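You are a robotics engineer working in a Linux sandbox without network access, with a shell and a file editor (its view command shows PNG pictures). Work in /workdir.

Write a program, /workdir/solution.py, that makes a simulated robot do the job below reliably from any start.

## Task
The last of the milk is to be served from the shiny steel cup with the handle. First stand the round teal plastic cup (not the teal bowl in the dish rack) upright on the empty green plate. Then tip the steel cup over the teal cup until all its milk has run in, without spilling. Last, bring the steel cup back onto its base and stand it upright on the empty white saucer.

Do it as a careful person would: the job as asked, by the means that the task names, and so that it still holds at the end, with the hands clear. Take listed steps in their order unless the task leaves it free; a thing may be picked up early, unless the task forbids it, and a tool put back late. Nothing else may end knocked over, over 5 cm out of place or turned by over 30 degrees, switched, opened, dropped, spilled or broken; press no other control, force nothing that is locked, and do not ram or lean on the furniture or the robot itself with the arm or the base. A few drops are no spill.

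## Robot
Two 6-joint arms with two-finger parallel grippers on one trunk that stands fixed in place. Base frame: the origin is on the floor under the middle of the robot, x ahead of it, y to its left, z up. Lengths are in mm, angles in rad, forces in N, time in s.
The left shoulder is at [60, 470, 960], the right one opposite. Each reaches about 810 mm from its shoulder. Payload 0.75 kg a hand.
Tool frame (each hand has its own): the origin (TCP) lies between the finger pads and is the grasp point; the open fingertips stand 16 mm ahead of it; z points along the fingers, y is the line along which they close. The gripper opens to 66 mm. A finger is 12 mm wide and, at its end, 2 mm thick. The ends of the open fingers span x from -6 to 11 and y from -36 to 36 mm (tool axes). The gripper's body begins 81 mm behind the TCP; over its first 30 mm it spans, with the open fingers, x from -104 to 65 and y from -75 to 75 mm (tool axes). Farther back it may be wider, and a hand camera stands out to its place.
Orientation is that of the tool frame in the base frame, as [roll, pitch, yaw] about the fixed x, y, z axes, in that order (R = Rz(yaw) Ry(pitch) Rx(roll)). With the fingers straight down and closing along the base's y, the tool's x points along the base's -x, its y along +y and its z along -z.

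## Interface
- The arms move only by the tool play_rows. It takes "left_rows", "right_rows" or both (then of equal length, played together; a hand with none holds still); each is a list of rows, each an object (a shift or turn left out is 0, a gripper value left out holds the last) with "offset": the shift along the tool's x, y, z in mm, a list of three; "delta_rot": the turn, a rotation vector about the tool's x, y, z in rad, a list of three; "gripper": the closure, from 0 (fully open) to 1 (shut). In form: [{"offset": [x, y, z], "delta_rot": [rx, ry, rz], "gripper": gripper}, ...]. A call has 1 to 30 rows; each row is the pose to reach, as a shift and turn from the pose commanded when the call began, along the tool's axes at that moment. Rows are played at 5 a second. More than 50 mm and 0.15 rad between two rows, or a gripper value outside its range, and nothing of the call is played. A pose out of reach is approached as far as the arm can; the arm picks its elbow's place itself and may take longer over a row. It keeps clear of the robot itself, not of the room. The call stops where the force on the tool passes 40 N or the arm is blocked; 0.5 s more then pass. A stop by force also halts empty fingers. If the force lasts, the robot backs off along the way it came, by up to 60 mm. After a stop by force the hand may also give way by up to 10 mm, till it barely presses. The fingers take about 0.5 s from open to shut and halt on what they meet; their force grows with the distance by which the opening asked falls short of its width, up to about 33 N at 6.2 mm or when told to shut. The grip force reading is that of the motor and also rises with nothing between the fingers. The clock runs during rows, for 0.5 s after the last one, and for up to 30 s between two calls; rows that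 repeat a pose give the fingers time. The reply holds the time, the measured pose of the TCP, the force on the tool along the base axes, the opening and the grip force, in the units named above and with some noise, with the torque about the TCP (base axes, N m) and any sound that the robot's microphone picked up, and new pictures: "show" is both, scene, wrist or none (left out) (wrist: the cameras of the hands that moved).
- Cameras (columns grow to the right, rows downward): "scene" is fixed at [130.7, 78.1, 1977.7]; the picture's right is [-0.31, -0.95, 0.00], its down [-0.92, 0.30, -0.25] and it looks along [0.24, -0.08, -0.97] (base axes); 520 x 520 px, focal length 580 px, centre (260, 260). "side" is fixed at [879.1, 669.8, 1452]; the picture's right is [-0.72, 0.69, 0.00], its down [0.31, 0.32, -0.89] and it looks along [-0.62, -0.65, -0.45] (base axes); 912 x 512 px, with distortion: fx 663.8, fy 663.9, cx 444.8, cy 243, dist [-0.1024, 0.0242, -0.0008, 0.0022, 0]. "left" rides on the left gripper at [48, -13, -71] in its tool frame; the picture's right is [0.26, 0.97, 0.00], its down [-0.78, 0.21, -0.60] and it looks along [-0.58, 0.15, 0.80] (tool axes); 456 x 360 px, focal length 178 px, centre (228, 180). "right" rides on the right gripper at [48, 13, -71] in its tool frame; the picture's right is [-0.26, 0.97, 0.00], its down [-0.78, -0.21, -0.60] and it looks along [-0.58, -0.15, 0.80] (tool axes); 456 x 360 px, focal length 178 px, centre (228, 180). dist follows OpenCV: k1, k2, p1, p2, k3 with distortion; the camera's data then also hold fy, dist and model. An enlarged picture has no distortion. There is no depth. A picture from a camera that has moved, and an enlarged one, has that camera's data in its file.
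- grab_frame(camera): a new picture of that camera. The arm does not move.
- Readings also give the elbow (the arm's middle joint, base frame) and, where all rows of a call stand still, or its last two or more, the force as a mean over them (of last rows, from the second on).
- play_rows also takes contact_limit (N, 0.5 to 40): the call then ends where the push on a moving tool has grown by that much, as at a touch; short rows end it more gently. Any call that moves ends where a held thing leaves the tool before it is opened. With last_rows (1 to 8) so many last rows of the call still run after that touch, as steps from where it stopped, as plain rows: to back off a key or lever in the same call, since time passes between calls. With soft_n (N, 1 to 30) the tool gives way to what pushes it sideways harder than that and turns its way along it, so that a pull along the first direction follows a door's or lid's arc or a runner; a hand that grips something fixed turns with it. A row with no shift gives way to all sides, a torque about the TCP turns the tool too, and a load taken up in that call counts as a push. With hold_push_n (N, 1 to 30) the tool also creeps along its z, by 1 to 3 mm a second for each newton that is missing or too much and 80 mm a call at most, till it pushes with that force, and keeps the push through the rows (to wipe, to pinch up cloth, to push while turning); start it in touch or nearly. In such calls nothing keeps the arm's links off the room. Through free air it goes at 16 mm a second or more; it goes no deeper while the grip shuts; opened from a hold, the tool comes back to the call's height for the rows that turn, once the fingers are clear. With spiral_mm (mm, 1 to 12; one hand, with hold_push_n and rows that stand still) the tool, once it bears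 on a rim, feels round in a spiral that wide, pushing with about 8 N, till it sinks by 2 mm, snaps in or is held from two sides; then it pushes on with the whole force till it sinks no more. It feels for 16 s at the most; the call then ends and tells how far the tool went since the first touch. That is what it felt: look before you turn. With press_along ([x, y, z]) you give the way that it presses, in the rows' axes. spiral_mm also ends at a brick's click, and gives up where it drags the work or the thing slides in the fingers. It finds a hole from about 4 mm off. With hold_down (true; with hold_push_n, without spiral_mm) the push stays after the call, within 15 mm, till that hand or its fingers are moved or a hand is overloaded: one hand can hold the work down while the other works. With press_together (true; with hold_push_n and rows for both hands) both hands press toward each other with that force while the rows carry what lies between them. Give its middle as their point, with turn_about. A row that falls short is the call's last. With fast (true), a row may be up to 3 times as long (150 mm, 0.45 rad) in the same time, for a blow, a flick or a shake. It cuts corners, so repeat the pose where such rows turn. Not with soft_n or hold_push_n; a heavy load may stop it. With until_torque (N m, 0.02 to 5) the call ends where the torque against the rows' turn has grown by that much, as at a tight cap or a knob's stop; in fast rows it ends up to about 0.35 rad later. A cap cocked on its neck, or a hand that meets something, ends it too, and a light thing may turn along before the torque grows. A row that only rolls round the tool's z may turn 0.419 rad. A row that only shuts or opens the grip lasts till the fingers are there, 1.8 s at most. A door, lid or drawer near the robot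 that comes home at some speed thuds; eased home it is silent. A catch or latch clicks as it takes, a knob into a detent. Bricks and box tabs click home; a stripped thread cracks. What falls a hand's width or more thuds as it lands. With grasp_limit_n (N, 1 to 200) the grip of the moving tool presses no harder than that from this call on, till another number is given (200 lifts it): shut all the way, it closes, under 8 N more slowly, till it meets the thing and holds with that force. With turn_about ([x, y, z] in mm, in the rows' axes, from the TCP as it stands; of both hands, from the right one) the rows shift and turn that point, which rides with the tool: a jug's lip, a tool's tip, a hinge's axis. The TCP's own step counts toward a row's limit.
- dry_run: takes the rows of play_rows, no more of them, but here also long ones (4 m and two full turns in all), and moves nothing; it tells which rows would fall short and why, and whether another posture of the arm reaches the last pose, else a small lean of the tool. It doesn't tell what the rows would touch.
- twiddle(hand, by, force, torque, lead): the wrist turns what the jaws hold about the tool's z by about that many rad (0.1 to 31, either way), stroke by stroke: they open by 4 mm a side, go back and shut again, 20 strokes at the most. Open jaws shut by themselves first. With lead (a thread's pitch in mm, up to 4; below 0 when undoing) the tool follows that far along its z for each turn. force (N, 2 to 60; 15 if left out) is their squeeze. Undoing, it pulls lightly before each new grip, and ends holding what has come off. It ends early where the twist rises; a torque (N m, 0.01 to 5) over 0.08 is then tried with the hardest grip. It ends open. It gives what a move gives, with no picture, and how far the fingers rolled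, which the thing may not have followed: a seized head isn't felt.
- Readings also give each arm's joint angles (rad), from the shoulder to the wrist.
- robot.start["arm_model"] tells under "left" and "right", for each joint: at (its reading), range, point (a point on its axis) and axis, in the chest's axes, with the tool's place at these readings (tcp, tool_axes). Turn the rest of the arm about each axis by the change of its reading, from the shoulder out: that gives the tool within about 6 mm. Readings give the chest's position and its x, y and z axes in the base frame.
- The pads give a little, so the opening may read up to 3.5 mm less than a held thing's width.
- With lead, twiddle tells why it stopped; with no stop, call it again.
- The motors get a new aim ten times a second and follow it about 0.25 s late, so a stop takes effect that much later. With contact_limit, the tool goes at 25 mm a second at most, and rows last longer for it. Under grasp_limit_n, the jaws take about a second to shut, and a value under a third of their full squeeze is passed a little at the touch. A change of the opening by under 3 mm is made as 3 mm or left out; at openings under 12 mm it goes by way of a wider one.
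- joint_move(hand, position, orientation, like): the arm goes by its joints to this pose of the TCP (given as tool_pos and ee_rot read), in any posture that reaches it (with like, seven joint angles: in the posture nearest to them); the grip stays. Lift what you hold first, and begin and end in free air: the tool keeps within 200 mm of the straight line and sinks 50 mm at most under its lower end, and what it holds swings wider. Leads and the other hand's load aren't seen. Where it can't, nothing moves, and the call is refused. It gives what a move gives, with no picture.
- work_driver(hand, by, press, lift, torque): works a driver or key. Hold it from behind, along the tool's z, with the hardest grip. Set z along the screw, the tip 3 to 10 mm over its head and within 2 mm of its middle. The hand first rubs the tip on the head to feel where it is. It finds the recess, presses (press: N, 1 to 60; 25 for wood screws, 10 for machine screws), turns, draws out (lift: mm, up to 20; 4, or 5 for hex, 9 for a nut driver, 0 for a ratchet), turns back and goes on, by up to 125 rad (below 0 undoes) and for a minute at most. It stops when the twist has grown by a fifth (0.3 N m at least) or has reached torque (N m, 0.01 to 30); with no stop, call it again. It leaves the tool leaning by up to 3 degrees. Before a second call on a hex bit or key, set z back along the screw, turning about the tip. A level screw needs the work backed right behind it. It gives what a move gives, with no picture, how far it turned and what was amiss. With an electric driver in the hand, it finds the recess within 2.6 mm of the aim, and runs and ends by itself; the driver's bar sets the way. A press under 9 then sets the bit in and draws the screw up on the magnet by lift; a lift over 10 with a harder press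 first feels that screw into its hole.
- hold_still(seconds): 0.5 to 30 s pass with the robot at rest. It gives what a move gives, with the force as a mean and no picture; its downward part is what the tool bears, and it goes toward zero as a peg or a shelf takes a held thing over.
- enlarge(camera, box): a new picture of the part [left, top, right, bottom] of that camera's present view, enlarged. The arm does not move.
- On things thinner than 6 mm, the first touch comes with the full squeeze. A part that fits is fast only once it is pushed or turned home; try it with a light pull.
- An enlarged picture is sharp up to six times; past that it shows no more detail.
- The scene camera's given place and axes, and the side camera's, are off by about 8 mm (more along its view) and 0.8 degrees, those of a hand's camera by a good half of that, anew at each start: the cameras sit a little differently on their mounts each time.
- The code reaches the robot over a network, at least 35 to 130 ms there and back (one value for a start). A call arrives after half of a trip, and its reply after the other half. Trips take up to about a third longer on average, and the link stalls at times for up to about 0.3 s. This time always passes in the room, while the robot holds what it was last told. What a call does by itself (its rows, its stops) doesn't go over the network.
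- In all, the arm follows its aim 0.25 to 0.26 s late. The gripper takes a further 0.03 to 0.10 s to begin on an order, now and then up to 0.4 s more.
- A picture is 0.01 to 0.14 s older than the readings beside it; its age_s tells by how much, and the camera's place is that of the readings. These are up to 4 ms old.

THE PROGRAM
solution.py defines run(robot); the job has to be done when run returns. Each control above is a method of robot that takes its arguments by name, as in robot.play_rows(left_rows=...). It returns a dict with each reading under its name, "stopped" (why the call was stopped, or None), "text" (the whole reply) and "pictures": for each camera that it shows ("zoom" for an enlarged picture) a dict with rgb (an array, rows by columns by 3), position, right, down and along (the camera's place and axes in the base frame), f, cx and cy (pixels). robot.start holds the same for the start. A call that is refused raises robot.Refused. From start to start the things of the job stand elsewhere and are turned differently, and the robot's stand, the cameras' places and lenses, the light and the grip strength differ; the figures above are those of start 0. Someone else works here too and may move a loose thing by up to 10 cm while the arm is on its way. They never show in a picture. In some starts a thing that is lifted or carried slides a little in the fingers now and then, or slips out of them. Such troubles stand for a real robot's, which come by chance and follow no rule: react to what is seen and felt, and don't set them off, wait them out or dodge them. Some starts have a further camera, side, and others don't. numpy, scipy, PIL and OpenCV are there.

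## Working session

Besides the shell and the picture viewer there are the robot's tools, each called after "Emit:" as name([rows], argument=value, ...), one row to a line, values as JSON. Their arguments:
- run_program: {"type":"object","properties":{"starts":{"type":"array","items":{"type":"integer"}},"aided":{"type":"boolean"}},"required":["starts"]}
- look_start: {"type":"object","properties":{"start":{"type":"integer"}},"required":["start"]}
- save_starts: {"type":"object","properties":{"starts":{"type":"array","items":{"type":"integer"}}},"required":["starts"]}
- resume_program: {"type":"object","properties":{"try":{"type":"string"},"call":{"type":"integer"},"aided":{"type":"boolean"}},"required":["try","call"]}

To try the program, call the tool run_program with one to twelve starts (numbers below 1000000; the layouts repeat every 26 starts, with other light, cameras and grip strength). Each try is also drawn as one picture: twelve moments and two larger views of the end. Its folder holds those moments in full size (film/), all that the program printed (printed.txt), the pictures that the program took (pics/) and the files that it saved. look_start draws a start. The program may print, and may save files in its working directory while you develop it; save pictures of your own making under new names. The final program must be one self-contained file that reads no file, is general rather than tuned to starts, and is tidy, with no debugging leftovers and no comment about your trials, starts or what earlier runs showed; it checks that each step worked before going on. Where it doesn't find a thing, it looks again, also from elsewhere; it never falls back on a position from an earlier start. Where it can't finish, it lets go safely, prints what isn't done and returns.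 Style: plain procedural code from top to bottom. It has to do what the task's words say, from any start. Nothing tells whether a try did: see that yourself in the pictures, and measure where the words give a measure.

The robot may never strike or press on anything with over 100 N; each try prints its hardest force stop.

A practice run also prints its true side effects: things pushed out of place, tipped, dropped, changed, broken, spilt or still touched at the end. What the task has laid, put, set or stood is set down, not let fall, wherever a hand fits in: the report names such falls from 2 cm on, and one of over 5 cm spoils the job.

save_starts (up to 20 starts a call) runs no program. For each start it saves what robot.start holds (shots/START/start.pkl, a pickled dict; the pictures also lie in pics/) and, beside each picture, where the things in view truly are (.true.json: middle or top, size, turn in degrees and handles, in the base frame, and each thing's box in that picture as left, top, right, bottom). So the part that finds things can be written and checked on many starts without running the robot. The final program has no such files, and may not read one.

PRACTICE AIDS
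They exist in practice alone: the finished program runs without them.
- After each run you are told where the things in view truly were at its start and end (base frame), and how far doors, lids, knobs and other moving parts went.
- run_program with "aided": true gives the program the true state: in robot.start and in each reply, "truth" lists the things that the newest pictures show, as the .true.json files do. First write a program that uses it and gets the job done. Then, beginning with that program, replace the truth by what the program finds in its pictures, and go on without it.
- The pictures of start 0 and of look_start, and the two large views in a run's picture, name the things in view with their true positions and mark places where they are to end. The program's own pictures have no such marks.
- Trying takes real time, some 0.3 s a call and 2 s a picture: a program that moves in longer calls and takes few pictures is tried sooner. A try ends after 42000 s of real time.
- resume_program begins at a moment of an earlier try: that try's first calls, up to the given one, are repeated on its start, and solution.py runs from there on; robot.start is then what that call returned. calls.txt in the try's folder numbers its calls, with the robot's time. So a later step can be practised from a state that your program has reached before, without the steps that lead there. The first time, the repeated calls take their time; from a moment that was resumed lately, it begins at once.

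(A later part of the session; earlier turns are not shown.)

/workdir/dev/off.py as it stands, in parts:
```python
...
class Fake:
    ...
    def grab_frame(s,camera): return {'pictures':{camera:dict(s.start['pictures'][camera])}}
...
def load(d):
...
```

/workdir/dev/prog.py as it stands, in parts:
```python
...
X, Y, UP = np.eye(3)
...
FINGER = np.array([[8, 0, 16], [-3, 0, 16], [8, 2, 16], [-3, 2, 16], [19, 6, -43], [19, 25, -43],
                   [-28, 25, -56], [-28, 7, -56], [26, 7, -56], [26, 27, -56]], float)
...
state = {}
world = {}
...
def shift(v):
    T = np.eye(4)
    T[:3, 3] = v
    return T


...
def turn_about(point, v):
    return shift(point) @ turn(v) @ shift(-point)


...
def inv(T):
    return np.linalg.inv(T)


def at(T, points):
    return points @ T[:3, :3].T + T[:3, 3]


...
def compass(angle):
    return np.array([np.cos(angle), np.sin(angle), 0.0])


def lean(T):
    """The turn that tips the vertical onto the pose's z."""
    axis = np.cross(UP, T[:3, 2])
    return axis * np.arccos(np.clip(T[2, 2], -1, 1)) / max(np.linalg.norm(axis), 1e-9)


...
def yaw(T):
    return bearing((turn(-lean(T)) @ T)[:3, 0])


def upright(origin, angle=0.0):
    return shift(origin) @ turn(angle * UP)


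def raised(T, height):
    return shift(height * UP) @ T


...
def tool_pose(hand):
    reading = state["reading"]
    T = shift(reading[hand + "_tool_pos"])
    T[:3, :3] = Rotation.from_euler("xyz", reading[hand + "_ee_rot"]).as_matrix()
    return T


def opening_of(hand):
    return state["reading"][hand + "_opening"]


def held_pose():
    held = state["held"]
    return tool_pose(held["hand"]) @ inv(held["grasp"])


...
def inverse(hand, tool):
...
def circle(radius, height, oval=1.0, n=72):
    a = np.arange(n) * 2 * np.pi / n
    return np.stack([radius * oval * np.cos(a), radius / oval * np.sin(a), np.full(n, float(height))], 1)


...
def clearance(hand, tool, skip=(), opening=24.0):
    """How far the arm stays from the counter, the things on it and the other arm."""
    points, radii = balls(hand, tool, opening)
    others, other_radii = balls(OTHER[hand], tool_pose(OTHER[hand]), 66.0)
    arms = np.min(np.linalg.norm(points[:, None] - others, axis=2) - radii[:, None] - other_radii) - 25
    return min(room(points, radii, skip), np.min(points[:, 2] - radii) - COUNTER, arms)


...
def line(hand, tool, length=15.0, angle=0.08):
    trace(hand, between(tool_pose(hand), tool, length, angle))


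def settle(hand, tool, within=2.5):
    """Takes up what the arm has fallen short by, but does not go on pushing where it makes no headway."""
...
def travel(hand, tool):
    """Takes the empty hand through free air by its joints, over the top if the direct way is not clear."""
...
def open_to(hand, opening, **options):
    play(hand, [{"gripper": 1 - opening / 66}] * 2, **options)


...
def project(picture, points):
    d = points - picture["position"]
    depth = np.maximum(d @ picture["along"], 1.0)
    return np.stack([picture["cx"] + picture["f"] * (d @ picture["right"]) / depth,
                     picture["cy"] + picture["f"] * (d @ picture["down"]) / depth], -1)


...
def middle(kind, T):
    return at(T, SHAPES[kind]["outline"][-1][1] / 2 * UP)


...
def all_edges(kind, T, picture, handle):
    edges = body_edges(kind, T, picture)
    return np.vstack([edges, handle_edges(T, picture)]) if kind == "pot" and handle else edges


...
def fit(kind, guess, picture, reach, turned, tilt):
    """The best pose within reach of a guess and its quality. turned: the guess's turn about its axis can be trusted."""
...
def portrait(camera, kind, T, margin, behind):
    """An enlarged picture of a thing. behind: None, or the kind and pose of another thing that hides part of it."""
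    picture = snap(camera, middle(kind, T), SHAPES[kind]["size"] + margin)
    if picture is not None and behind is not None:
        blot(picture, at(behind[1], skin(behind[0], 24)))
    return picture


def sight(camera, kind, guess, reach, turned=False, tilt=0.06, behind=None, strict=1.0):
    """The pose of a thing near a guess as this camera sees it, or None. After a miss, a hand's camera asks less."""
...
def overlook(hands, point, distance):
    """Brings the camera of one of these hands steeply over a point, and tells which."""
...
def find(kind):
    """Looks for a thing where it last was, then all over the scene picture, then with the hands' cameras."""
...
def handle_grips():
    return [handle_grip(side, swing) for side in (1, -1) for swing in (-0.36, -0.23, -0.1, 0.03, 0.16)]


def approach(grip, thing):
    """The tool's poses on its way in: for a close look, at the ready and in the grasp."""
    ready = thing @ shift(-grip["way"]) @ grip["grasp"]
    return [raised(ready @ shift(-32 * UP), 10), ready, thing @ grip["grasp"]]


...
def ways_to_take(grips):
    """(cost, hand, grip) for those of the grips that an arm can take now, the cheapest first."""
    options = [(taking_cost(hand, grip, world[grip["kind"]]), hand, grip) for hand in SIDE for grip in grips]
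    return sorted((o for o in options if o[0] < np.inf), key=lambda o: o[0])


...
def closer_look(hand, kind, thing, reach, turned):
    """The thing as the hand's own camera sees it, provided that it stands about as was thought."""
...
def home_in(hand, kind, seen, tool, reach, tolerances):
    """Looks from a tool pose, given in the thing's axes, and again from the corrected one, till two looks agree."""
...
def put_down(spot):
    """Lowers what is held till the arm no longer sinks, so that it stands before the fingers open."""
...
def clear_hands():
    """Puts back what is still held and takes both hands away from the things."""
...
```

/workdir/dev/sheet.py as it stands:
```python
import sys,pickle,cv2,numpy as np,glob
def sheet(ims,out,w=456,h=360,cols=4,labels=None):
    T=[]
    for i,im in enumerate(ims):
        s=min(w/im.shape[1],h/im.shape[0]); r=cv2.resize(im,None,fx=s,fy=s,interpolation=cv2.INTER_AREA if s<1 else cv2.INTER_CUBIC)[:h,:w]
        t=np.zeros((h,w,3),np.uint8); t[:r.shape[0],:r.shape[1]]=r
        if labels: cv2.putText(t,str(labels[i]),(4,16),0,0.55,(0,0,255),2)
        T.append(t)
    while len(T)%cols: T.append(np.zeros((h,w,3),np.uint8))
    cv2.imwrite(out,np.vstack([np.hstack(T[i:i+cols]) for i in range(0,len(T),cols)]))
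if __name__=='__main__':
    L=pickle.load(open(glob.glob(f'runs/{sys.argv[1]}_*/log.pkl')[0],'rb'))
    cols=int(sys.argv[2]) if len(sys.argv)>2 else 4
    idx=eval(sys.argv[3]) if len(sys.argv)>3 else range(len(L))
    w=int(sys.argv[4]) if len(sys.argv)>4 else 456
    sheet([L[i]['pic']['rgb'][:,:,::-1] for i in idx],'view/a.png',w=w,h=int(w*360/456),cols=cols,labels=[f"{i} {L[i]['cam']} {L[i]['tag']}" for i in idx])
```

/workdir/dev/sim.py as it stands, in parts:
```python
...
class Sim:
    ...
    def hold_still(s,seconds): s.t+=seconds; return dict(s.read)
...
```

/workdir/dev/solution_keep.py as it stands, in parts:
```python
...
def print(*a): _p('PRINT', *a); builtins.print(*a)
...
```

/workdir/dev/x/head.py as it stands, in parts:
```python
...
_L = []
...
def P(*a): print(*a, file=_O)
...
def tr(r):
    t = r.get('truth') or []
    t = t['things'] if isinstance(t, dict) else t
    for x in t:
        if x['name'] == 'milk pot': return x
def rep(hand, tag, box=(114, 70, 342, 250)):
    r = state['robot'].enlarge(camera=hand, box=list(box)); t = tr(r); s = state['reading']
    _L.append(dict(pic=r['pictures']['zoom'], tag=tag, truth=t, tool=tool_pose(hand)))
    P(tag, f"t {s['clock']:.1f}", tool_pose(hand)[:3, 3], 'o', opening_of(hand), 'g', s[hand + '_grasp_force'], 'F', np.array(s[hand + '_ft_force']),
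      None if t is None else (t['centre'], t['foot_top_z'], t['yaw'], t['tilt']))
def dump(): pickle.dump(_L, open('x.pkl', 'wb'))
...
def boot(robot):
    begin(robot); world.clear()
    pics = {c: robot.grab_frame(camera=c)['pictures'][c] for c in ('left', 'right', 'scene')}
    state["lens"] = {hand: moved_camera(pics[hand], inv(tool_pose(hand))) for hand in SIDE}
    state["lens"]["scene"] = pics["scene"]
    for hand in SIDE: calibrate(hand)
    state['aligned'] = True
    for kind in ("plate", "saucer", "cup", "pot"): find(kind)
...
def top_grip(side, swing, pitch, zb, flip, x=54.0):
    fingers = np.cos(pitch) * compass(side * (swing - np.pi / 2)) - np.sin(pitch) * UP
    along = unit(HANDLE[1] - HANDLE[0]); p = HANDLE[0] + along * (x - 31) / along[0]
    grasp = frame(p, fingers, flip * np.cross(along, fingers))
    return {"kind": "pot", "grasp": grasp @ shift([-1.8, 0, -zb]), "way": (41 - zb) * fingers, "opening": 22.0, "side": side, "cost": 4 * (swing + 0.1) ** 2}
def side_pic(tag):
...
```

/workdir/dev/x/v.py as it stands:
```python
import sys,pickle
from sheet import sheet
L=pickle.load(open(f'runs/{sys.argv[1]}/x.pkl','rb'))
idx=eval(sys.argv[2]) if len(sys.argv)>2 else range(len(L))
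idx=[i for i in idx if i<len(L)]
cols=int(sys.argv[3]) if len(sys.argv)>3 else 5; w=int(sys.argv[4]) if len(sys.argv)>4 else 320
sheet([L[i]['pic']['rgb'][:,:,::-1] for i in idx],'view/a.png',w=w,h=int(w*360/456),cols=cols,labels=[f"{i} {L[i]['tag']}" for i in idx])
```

View /workdir/view/a.png

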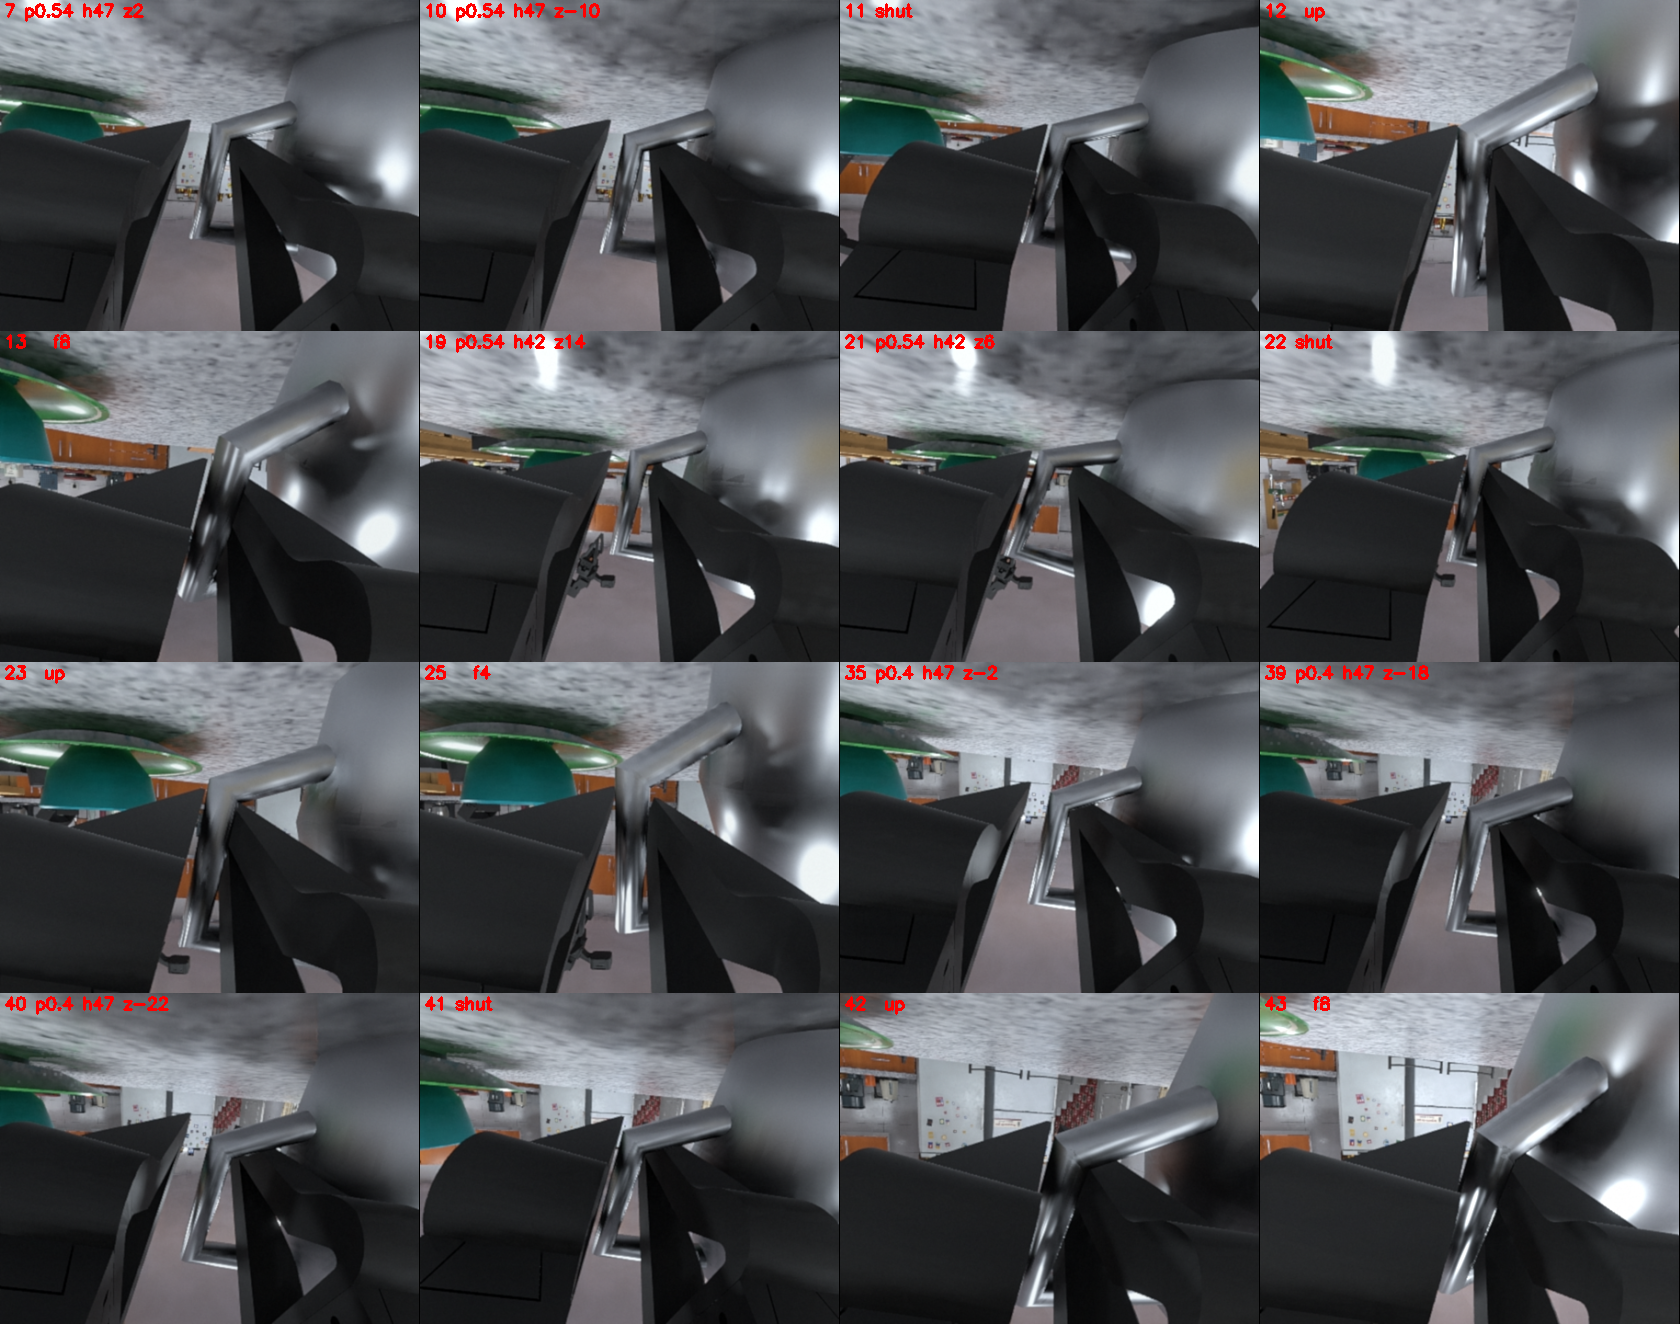

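```bash
cd /workdir; cat >> dev/x/head.py <<'EOF'
def hook(side, swing, pitch, zb, x=52.0, out=1):
    g = max((top_grip(side, swing, pitch, zb, f, x) for f in (1, -1)), key=lambda g: out * g['grasp'][0, 0])
    return dict(g, opening=26.0)
def bar_of(t):
    a = np.radians(t['yaw'] + 180); return np.array(t['centre']) + 54 * compass(a)
def full(h, tag, seen=None):
    r = state['robot'].grab_frame(camera=h); t = tr(r)
    _L.append(dict(pic=r['pictures'][h], tag=tag, truth=t, tool=tool_pose(h), opening=opening_of(h), seen=seen)); return t
EOF
cat > dev/x/x10.py <<'EOF'
def run(robot):
    boot(robot)
    try:
        price, h, grip = ways_to_take(handle_grips())[0]; side = grip['side']
        kind, origin = 'pot', world['pot']; pitch = 0.4; swing = 0.0
        g = hook(side, swing, pitch, 3)
        P(h, side, np.degrees(inverse(h, origin @ g['grasp'])), clearance(h, origin @ g['grasp'], ('pot', 'handle')))
        overlook([h], middle(kind, origin), 250)
        seen = closer_look(h, kind, origin, 45, False)
        seen = upright(seen[:3, 3], yaw(seen))
        look, ready, _ = approach(g, np.eye(4))
        _L.append(dict(seen=seen, lens=dict(state['lens'][h], rgb=None), tag='meta', pic=dict(rgb=np.zeros((36, 45, 3), np.uint8)), grip=g, hand=h))
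        travel(h, seen @ look); full(h, 'look', seen)
        seen = home_in(h, kind, seen, look, 32, (11, 11, 14)); full(h, 'look2', seen)
        open_to(h, 26)
        line(h, seen @ ready, 10); settle(h, seen @ ready, 2); full(h, 'ready', seen)
        s2 = sight(h, kind, seen, 12, True, 0.045, strict=0.5); P('ready moved', None if s2 is None else (inv(seen) @ s2)[:3, 3]); full(h, 'ready2', s2)
        first = None
        for zb in (28, 22, 19, 16, 13, 10, 6, 2, -2, -6, -10, -14):
            tool = seen @ hook(side, swing, pitch, zb)['grasp']
            line(h, tool, 4, 0.04); settle(h, tool, 1.5); t = full(h, f'z{zb}', seen)
            first = bar_of(t) if first is None else first
            a = np.linalg.norm((bar_of(t) - first)[:2])
            open_to(h, 0, grasp_limit_n=10); o = opening_of(h); t2 = full(h, f'z{zb} shut', seen); open_to(h, 26)
            P(f'  z{zb}', at(inv(tool_pose(h)) @ seen, np.array([52, 0, 74.9])), 'pushed %.1f' % a, 'tilt', t['tilt'], '| shut', o, 'pushed %.1f' % np.linalg.norm((bar_of(t2) - first)[:2]), 'tilt', t2['tilt'])
    except Trouble as e:
        P(e)
    dump()
EOF
cat dev/prog.py dev/x/head.py dev/x/x10.py > solution.py
```

```text
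(no output)
```

Emit:
resume_program(try="033_start41", call=60, aided=true)

```text
start 41: the program ran to its end; ended at 168 s after 103 calls; force stops 0; side effects: milk pot is still touched; picture: runs/043_start41/film.png
truly, at the start (base frame, mm): plastic cup middle [615.0, -86.0, 925.0], turned 89.0 degrees; bread plate middle [343.0, -60.0, 911.0], turned -5.0 degrees; milk pot middle [533.0, 119.0, 942.0], turned -3.0 degrees; saucer middle [323.0, 237.0, 911.0], turned -94.0 degrees; wiping cloth middle [564.0, 350.0, 901.0], its own corners [[516.0, 451.0, 901.0], [514.0, 253.0, 901.0], [519.0, 250.0, 903.0], [517.0, 449.0, 904.0]], 53% lying open; strawberry middle [625.0, 514.0, 917.0], turned -91.0 degrees; fruit dish middle [640.0, 510.0, 921.0], turned -90.0 degrees; strawberry middle [657.0, 510.0, 920.0], turned -90.0 degrees; pestle middle [620.0, 680.0, 970.0], turned -90.0 degrees; milk jug middle [657.0, 340.0, 960.0], turned 0.0 degrees
truly, at the end (base frame, mm): plastic cup middle [344.0, -59.0, 934.0], turned 117.0 degrees; bread plate middle [343.0, -60.0, 911.0], turned -5.0 degrees; milk pot middle [539.0, 114.0, 943.0], turned -4.0 degrees; saucer middle [323.0, 237.0, 911.0], turned -94.0 degrees; wiping cloth middle [564.0, 350.0, 901.0], its own corners [[516.0, 451.0, 901.0], [514.0, 253.0, 901.0], [519.0, 250.0, 903.0], [517.0, 449.0, 904.0]], 53% lying open; milk jug middle [657.0, 340.0, 960.0], turned 0.0 degrees; strawberry middle [625.0, 514.0, 917.0], turned -91.0 degrees; fruit dish middle [640.0, 510.0, 921.0], turned -90.0 degrees; strawberry middle [657.0, 510.0, 920.0], turned -90.0 degrees
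truly, parts that move: blender dial turns from 0 (shut) to 120 (open) degrees: 0 at the start, 0 to 0 on the way, 0 at the end
```

```bash
cd /workdir; export OMP_NUM_THREADS=1 PYTHONPATH=$PYTHONPATH:dev; cat runs/043_start41/out.txt | cut -c1-160; python3 dev/x/v.py 043_start41 "[1,2,3,5,11,12,17,18,21,22,27,28]" 4 456
```

```text
left -1 [-19.4  33.7  80.3 -74.2  66.8  25.2] 41.00190067018411
ready moved [ 1.9 -2.   0.4]
  z28 [ 4.5  2.  26.6] pushed 0.0 tilt 0 | shut 0.0 pushed 5.8 tilt 0
  z22 [-0.6 -2.3 21. ] pushed 5.8 tilt 0 | shut 10.3 pushed 5.8 tilt 0
  z19 [ 2.   1.7 17.3] pushed 5.9 tilt 0 | shut 10.3 pushed 5.9 tilt 0
  z16 [ 1.7 -0.6 15.3] pushed 5.9 tilt 0 | shut 10.3 pushed 5.9 tilt 0
  z13 [ 2.   1.8 11.9] pushed 5.9 tilt 0 | shut 10.3 pushed 5.9 tilt 0
  z10 [ 1.3  2.6 10.8] pushed 5.9 tilt 0 | shut 9.9 pushed 4.0 tilt 0
  z6 [3.1 1.  3.9] pushed 5.0 tilt 0 | shut 6.3 pushed 3.7 tilt 2
  z2 [1.2 1.8 2. ] pushed 4.6 tilt 0 | shut 6.1 pushed 4.3 tilt 1
  z-2 [ 1.9  0.2 -3.6] pushed 5.3 tilt 0 | shut 4.8 pushed 5.3 tilt 1
  z-6 [ 1.5  1.3 -5.4] pushed 6.5 tilt 0 | shut 4.4 pushed 7.3 tilt 1
  z-10 [  2.7   1.  -10.3] pushed 8.4 tilt 0 | shut 3.4 pushed 7.4 tilt 0
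  z-14 [ -0.3  11.2 -15.8] pushed 9.5 tilt 0 | shut 2.7 pushed 7.9 tilt 2
```

View /workdir/view/a.png

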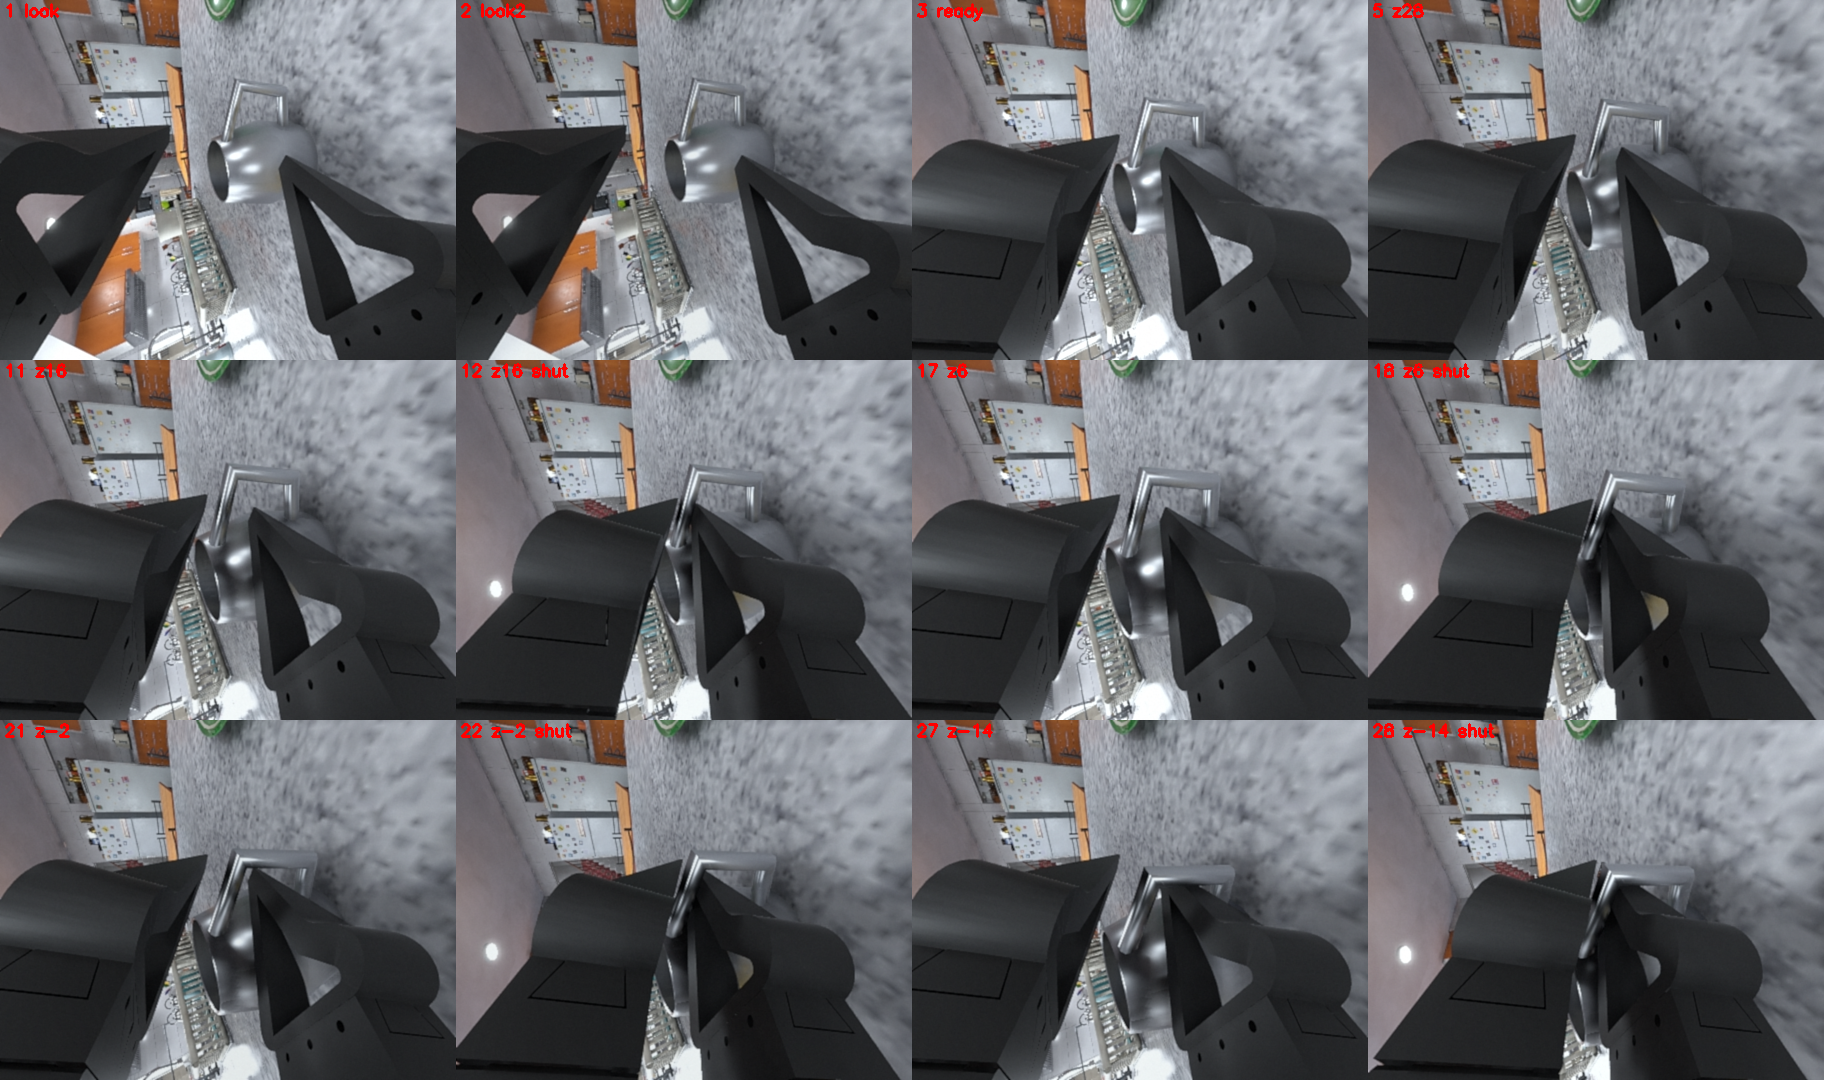

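```bash
cd /workdir; export OMP_NUM_THREADS=1 PYTHONPATH=$PYTHONPATH:dev; grep -h -A14 "take .* pot side=0" runs/03[0-3]*/out.txt | grep -o "opening [0-9.]*" | sort | uniq -c | sort -k3 -n | tr '\n' ';'; python3 - <<'EOF'
import pickle,numpy as np,cv2
from prog import *
from sheet import sheet
np.set_printoptions(precision=1,suppress=True)
L=pickle.load(open('runs/041_start41/x.pkl','rb'))
seen=L[0]['seen']; ims=[]; lab=[]
T=seen
for i in (2,6,14,26):
    p=dict(L[i]['pic']); p['mask']=np.ones(p['rgb'].shape[:2],np.float32)
    s,T=fit('pot',T,p,30,True,0.12 if i==2 else 0.2); print(i,s,T[:3,3],np.degrees(yaw(T)))
    if i==2: M=T@inv(seen)
    k=2; im=cv2.resize(p['rgb'][:,:,::-1],None,fx=k,fy=k,interpolation=cv2.INTER_CUBIC)
    for r in all_edges('pot',T,p,True): cv2.circle(im,tuple((k*project(p,at(T,r[:3]))).astype(int)),1,(0,0,255),-1)
    o=L[i-1].get('opening',6.7)
    for sg in (1,-1):
        for q in project(p,at(M@L[i-1]['tool'],(FINGER+o/2*Y)*[1,sg,1])): cv2.circle(im,tuple((k*q).astype(int)),3,(0,255,0),-1)
    print('  bar in tool by eye',at(inv(M@L[i-1]['tool'])@T,np.array([72.4,0,52.3])))
    ims.append(im); lab.append(L[i]['tag'])
sheet(ims,'view/a.png',w=912,h=720,cols=2,labels=lab)
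EOF
```

```text
      1 opening 2.4;      2 opening 3.6;      1 opening 4.2;      1 opening 4.8;      1 opening 5.1;      1 opening 5.2;      1 opening 6.4;      1 opening 6.7;      2 opening 6.9;      1 opening 7.4;      1 opening 7.8;      1 opening 8.2;2 0.6078282269914957 [556.1 116.3 895.2] -172.89884237996392
  bar in tool by eye [ 1.5  0.2 41.2]
6 0.6477644037907321 [561.3 115.5 889.7] -178.04813084503073
  bar in tool by eye [ 9.2  6.3 13.5]
14 0.5515329848088927 [560.2 111.9 889.8] -171.45022738991935
  bar in tool by eye [4. 2. 6.]
26 0.5028142277650045 [556.8 106.6 897. ] -169.6123553963328
  bar in tool by eye [-3.6 -1.7 -8. ]
```

View /workdir/view/a.png

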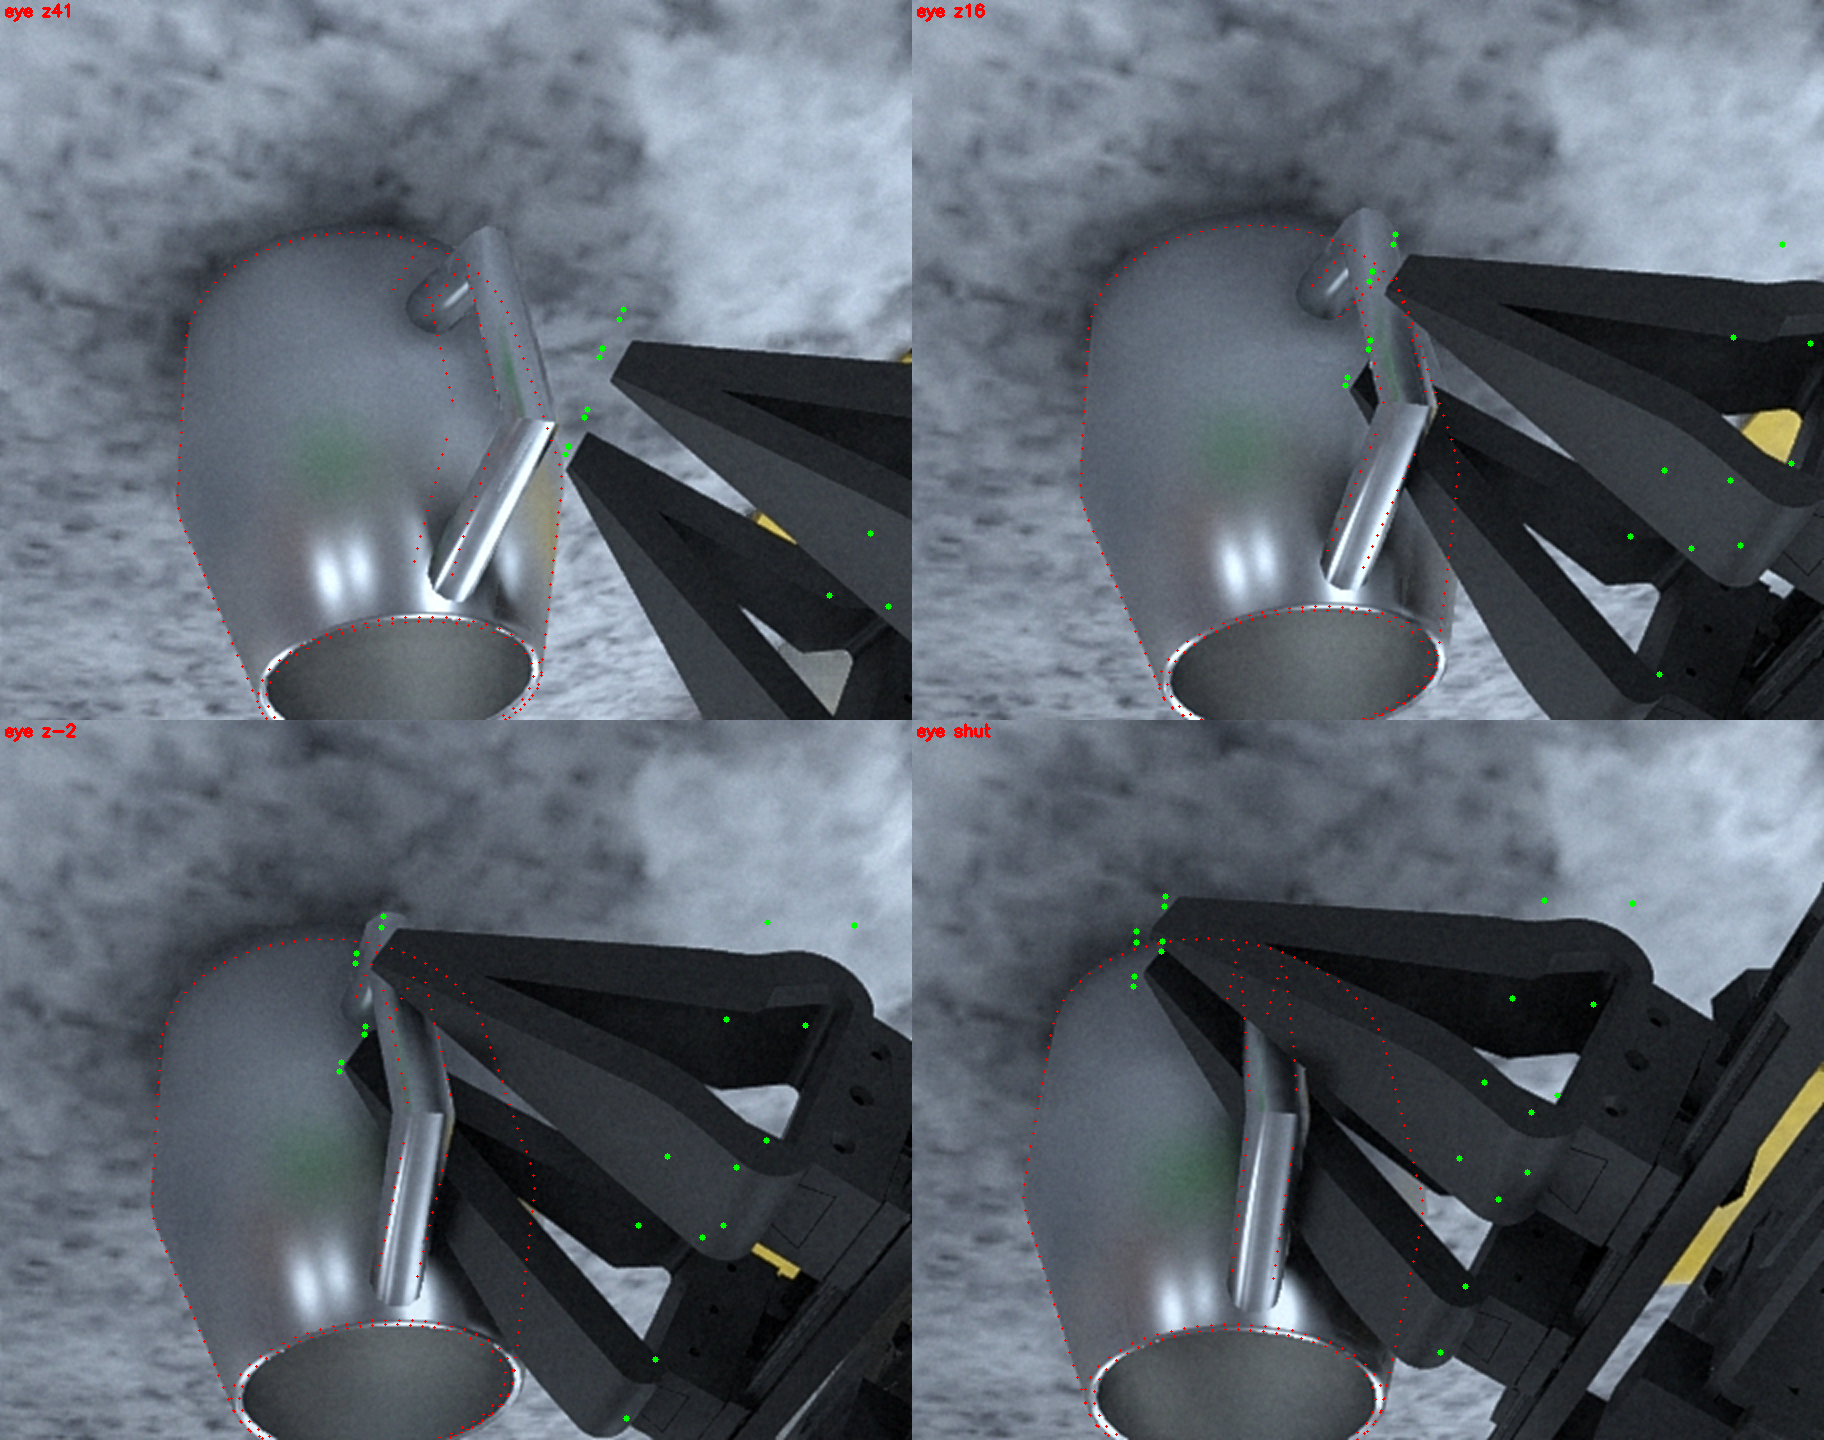

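```bash
cd /workdir; cat >> dev/x/head.py <<'EOF'
def come_in(pitch, swing=0.0, x=50.0):
    price, h, grip = ways_to_take(handle_grips())[0]; side = grip['side']
    kind, origin = 'pot', world['pot']
    g = hook(side, swing, pitch, 3, x)
    P(h, side, np.degrees(inverse(h, origin @ g['grasp'])), clearance(h, origin @ g['grasp'], ('pot', 'handle')))
    overlook([h], middle(kind, origin), 250); full(h, 'over')
    seen = closer_look(h, kind, origin, 45, False)
    seen = upright(seen[:3, 3], yaw(seen))
    look, ready, _ = approach(g, np.eye(4))
    _L.append(dict(seen=seen, lens=dict(state['lens'][h], rgb=None), tag='meta', pic=dict(rgb=np.zeros((36, 45, 3), np.uint8)), grip=g, hand=h))
    travel(h, seen @ look)
    seen = home_in(h, kind, seen, look, 32, (11, 11, 14)); keep(h, 'look', seen)
    open_to(h, 26)
    line(h, seen @ ready, 10)
    seen = home_in(h, kind, seen, ready, 12, (2.5, 2.5, 3.5, 5)); keep(h, 'ready', seen)
    return h, side, seen, g
def keep(h, tag, seen):
    pic = portrait(h, 'pot', seen, 12, None)
    _L.append(dict(pic={k: v for k, v in pic.items() if isinstance(k, str)}, tag=tag, tool=tool_pose(h), opening=opening_of(h), seen=seen))
def depth_of(h, seen, x=50.0): return at(inv(tool_pose(h)) @ seen, np.array([x, 0, 75.2]))
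def hold(h, g, seen):
    tool = tool_pose(h); thing = turn_about(tool[:3, 3], -lean(seen)) @ seen
    state["held"] = dict(g, hand=h, grasp=inv(thing) @ tool, level=thing[2, 3] - world['pot'][2, 3], width=opening_of(h), aloft=False, sag=0)
EOF
cat > dev/x/x11.py <<'EOF'
BOX = (60, 40, 396, 305)
def run(robot):
    boot(robot)
    try:
        pitch = 0.35
        h, side, seen, g = come_in(pitch)
        first = bar_of(full(h, 'r', seen))
        for zb in (20, 10, 0):
            tool = seen @ hook(side, 0, pitch, zb, 50)['grasp']; line(h, tool, 4, 0.04)
        settle(h, tool, 1.5)
        on = []
        for k in range(16):
            open_to(h, 0, grasp_limit_n=10); o = opening_of(h); t = full(h, f'k{k}', seen); d = depth_of(h, seen); open_to(h, 20)
            P('  ', d, 'o', o, 'moved', bar_of(t) - first, 'tilt', t['tilt'])
            if o > 9.5: on.append(d[2])
            if len(on) > 5 or o < 1: break
            line(h, tool_pose(h) @ shift(-2.2 * UP), 3)
        tool = seen @ hook(side, 0, pitch, on[0] + 3, 50)['grasp']; line(h, tool, 3); settle(h, tool, 1.2); P(depth_of(h, seen))
        open_to(h, 0, grasp_limit_n=200); rep(h, 'shut', BOX); hold(h, g, seen); spot = held_pose(); tool = tool_pose(h)
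        line(h, raised(tool, 45), 4); settle(h, raised(tool, 45), 2); rep(h, ' up', BOX); side_pic('up')
        for f in (12, 8, 4, 1):
            open_to(h, 0, grasp_limit_n=f); rep(h, f'  f{f}', BOX); state['reading'] = robot.hold_still(seconds=1); rep(h, f'  f{f}+', BOX)
            open_to(h, 0, grasp_limit_n=200); rep(h, ' again', BOX)
        open_to(h, 15); rep(h, ' open15', BOX); side_pic('open')
        open_to(h, 0, grasp_limit_n=200); rep(h, ' again', BOX); side_pic('again')
    except Trouble as e:
        P(e)
    dump()
EOF
cat dev/prog.py dev/x/head.py dev/x/x11.py > solution.py
```

```text
(no output)
```

Emit:
resume_program(try="033_start41", call=60, aided=true)

```text
start 41: the program ran to its end; ended at 152 s after 80 calls; force stops 0; side effects: none; picture: runs/044_start41/film.png
truly, at the start (base frame, mm): plastic cup middle [615.0, -86.0, 925.0], turned 89.0 degrees; bread plate middle [343.0, -60.0, 911.0], turned -5.0 degrees; milk pot middle [533.0, 119.0, 942.0], turned -3.0 degrees; saucer middle [323.0, 237.0, 911.0], turned -94.0 degrees; wiping cloth middle [564.0, 350.0, 901.0], its own corners [[516.0, 451.0, 901.0], [514.0, 253.0, 901.0], [519.0, 250.0, 903.0], [517.0, 449.0, 904.0]], 53% lying open; strawberry middle [625.0, 514.0, 917.0], turned -91.0 degrees; fruit dish middle [640.0, 510.0, 921.0], turned -90.0 degrees; strawberry middle [657.0, 510.0, 920.0], turned -90.0 degrees; pestle middle [620.0, 680.0, 970.0], turned -90.0 degrees; milk jug middle [657.0, 340.0, 960.0], turned 0.0 degrees
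truly, at the end (base frame, mm): plastic cup middle [344.0, -59.0, 934.0], turned 117.0 degrees; bread plate middle [343.0, -60.0, 911.0], turned -5.0 degrees; milk pot middle [536.0, 117.0, 942.0], turned -5.0 degrees; saucer middle [323.0, 237.0, 911.0], turned -94.0 degrees; wiping cloth middle [564.0, 350.0, 901.0], its own corners [[516.0, 451.0, 901.0], [514.0, 253.0, 901.0], [519.0, 250.0, 903.0], [517.0, 449.0, 904.0]], 53% lying open; milk jug middle [657.0, 340.0, 960.0], turned 0.0 degrees; strawberry middle [625.0, 514.0, 917.0], turned -91.0 degrees; fruit dish middle [640.0, 510.0, 921.0], turned -90.0 degrees; strawberry middle [657.0, 510.0, 920.0], turned -90.0 degrees
```

```bash
cd /workdir; cat runs/044_start41/out.txt | cut -c1-160
```

```text
left -1 [-18.9  34.6  80.6 -77.4  67.9  27.8] 35.68053549897638
   [ 2.6  0.9 -1.7] o 6.3 moved [ 3. -3.  1.] tilt 1
   [1.8 0.1 1.4] o 6.3 moved [ 5.1 -0.1  1. ] tilt 1
   [ 1.1 -0.2  3.4] o 6.5 moved [ 5.1 -0.1  1. ] tilt 0
   [ 0.8 -0.4  5.7] o 6.9 moved [ 5.1 -0.1  1. ] tilt 0
   [ 0.9 -0.6  7.7] o 7.3 moved [5.2 0.8 0. ] tilt 0
   [ 1.2 -0.7 10. ] o 9.4 moved [5.2 0.8 0. ] tilt 0
   [ 0.8 -0.7 11.7] o 9.9 moved [5.3 2.8 0. ] tilt 0
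   [ 1.3 -0.7 15. ] o 9.7 moved [4.3 2.8 0. ] tilt 0
   [ 0.2 -1.1 15.9] o 9.7 moved [4.3 2.8 1. ] tilt 0
   [ 0.7 -1.  18.4] o 9.7 moved [4.3 2.8 1. ] tilt 0
   [ 1.1 -0.8 21.3] o 9.7 moved [4.3 2.8 1. ] tilt 0
the left arm was stopped: stopped in row 2 (left hand): the held thing left the tool; the commanded pose is now the measured one
```

```bash
cd /workdir; cat >> dev/x/head.py <<'EOF'
BOX = (60, 40, 396, 305)
def gauge(h, want):
    for _ in range(4):
        open_to(h, 0, grasp_limit_n=10); o = opening_of(h); open_to(h, 20)
        P('   gauge', o)
        if 2 < o < 8.0: break
        line(h, tool_pose(h) @ shift(9 * UP), 3)
    depth = 3 - (7.3 - o) / 0.18
    tool = tool_pose(h) @ shift((depth - want) * UP); line(h, tool, 3); settle(h, tool, 1.2)
    open_to(h, 0, grasp_limit_n=200)
EOF
cat > dev/x/x12.py <<'EOF'
def run(robot):
    boot(robot)
    try:
      for pitch, want in ((0.35, 7), (0.35, -4)):
        h, side, seen, g = come_in(pitch)
        for zb in (20, 10, 0):
            tool = seen @ hook(side, 0, pitch, zb, 50)['grasp']; line(h, tool, 4, 0.04)
        settle(h, tool, 1.5); gauge(h, want); P('=====', pitch, want, depth_of(h, seen))
        rep(h, 'shut', BOX); hold(h, g, seen); spot = held_pose(); tool = tool_pose(h)
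        line(h, raised(tool, 45), 4); settle(h, raised(tool, 45), 2); rep(h, ' up', BOX); side_pic('up')
        for f in (12, 8, 4, 1):
            open_to(h, 0, grasp_limit_n=f); rep(h, f'  f{f}', BOX); state['reading'] = robot.hold_still(seconds=1); rep(h, f'  f{f}+', BOX)
            open_to(h, 0, grasp_limit_n=200); rep(h, ' again', BOX)
        side_pic('again')
        put_down(spot); clear_hands(); find('pot')
    except Trouble as e:
        P(e)
    dump()
EOF
cat dev/prog.py dev/x/head.py dev/x/x12.py > solution.py
```

```text
(no output)
```

Emit:
resume_program(try="033_start41", call=60, aided=true)

```text
start 41: the program ran to its end; ended at 226 s after 162 calls; force stops 0; side effects: none; picture: runs/045_start41/film.png
truly, at the start (base frame, mm): plastic cup middle [615.0, -86.0, 925.0], turned 89.0 degrees; bread plate middle [343.0, -60.0, 911.0], turned -5.0 degrees; milk pot middle [533.0, 119.0, 942.0], turned -3.0 degrees; saucer middle [323.0, 237.0, 911.0], turned -94.0 degrees; wiping cloth middle [564.0, 350.0, 901.0], its own corners [[516.0, 451.0, 901.0], [514.0, 253.0, 901.0], [519.0, 250.0, 903.0], [517.0, 449.0, 904.0]], 53% lying open; strawberry middle [625.0, 514.0, 917.0], turned -91.0 degrees; fruit dish middle [640.0, 510.0, 921.0], turned -90.0 degrees; strawberry middle [657.0, 510.0, 920.0], turned -90.0 degrees; pestle middle [620.0, 680.0, 970.0], turned -90.0 degrees; milk jug middle [657.0, 340.0, 960.0], turned 0.0 degrees
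truly, at the end (base frame, mm): plastic cup middle [343.0, -59.0, 934.0], turned 116.0 degrees; bread plate middle [343.0, -60.0, 911.0], turned -5.0 degrees; milk pot middle [446.0, 99.0, 942.0], turned -3.0 degrees; saucer middle [323.0, 237.0, 911.0], turned -94.0 degrees; wiping cloth middle [564.0, 350.0, 901.0], its own corners [[516.0, 451.0, 901.0], [514.0, 253.0, 901.0], [519.0, 250.0, 903.0], [517.0, 449.0, 904.0]], 53% lying open; strawberry middle [625.0, 514.0, 917.0], turned -91.0 degrees; fruit dish middle [640.0, 510.0, 921.0], turned -90.0 degrees; strawberry middle [657.0, 510.0, 920.0], turned -90.0 degrees; milk jug middle [657.0, 340.0, 960.0], turned 0.0 degrees
```

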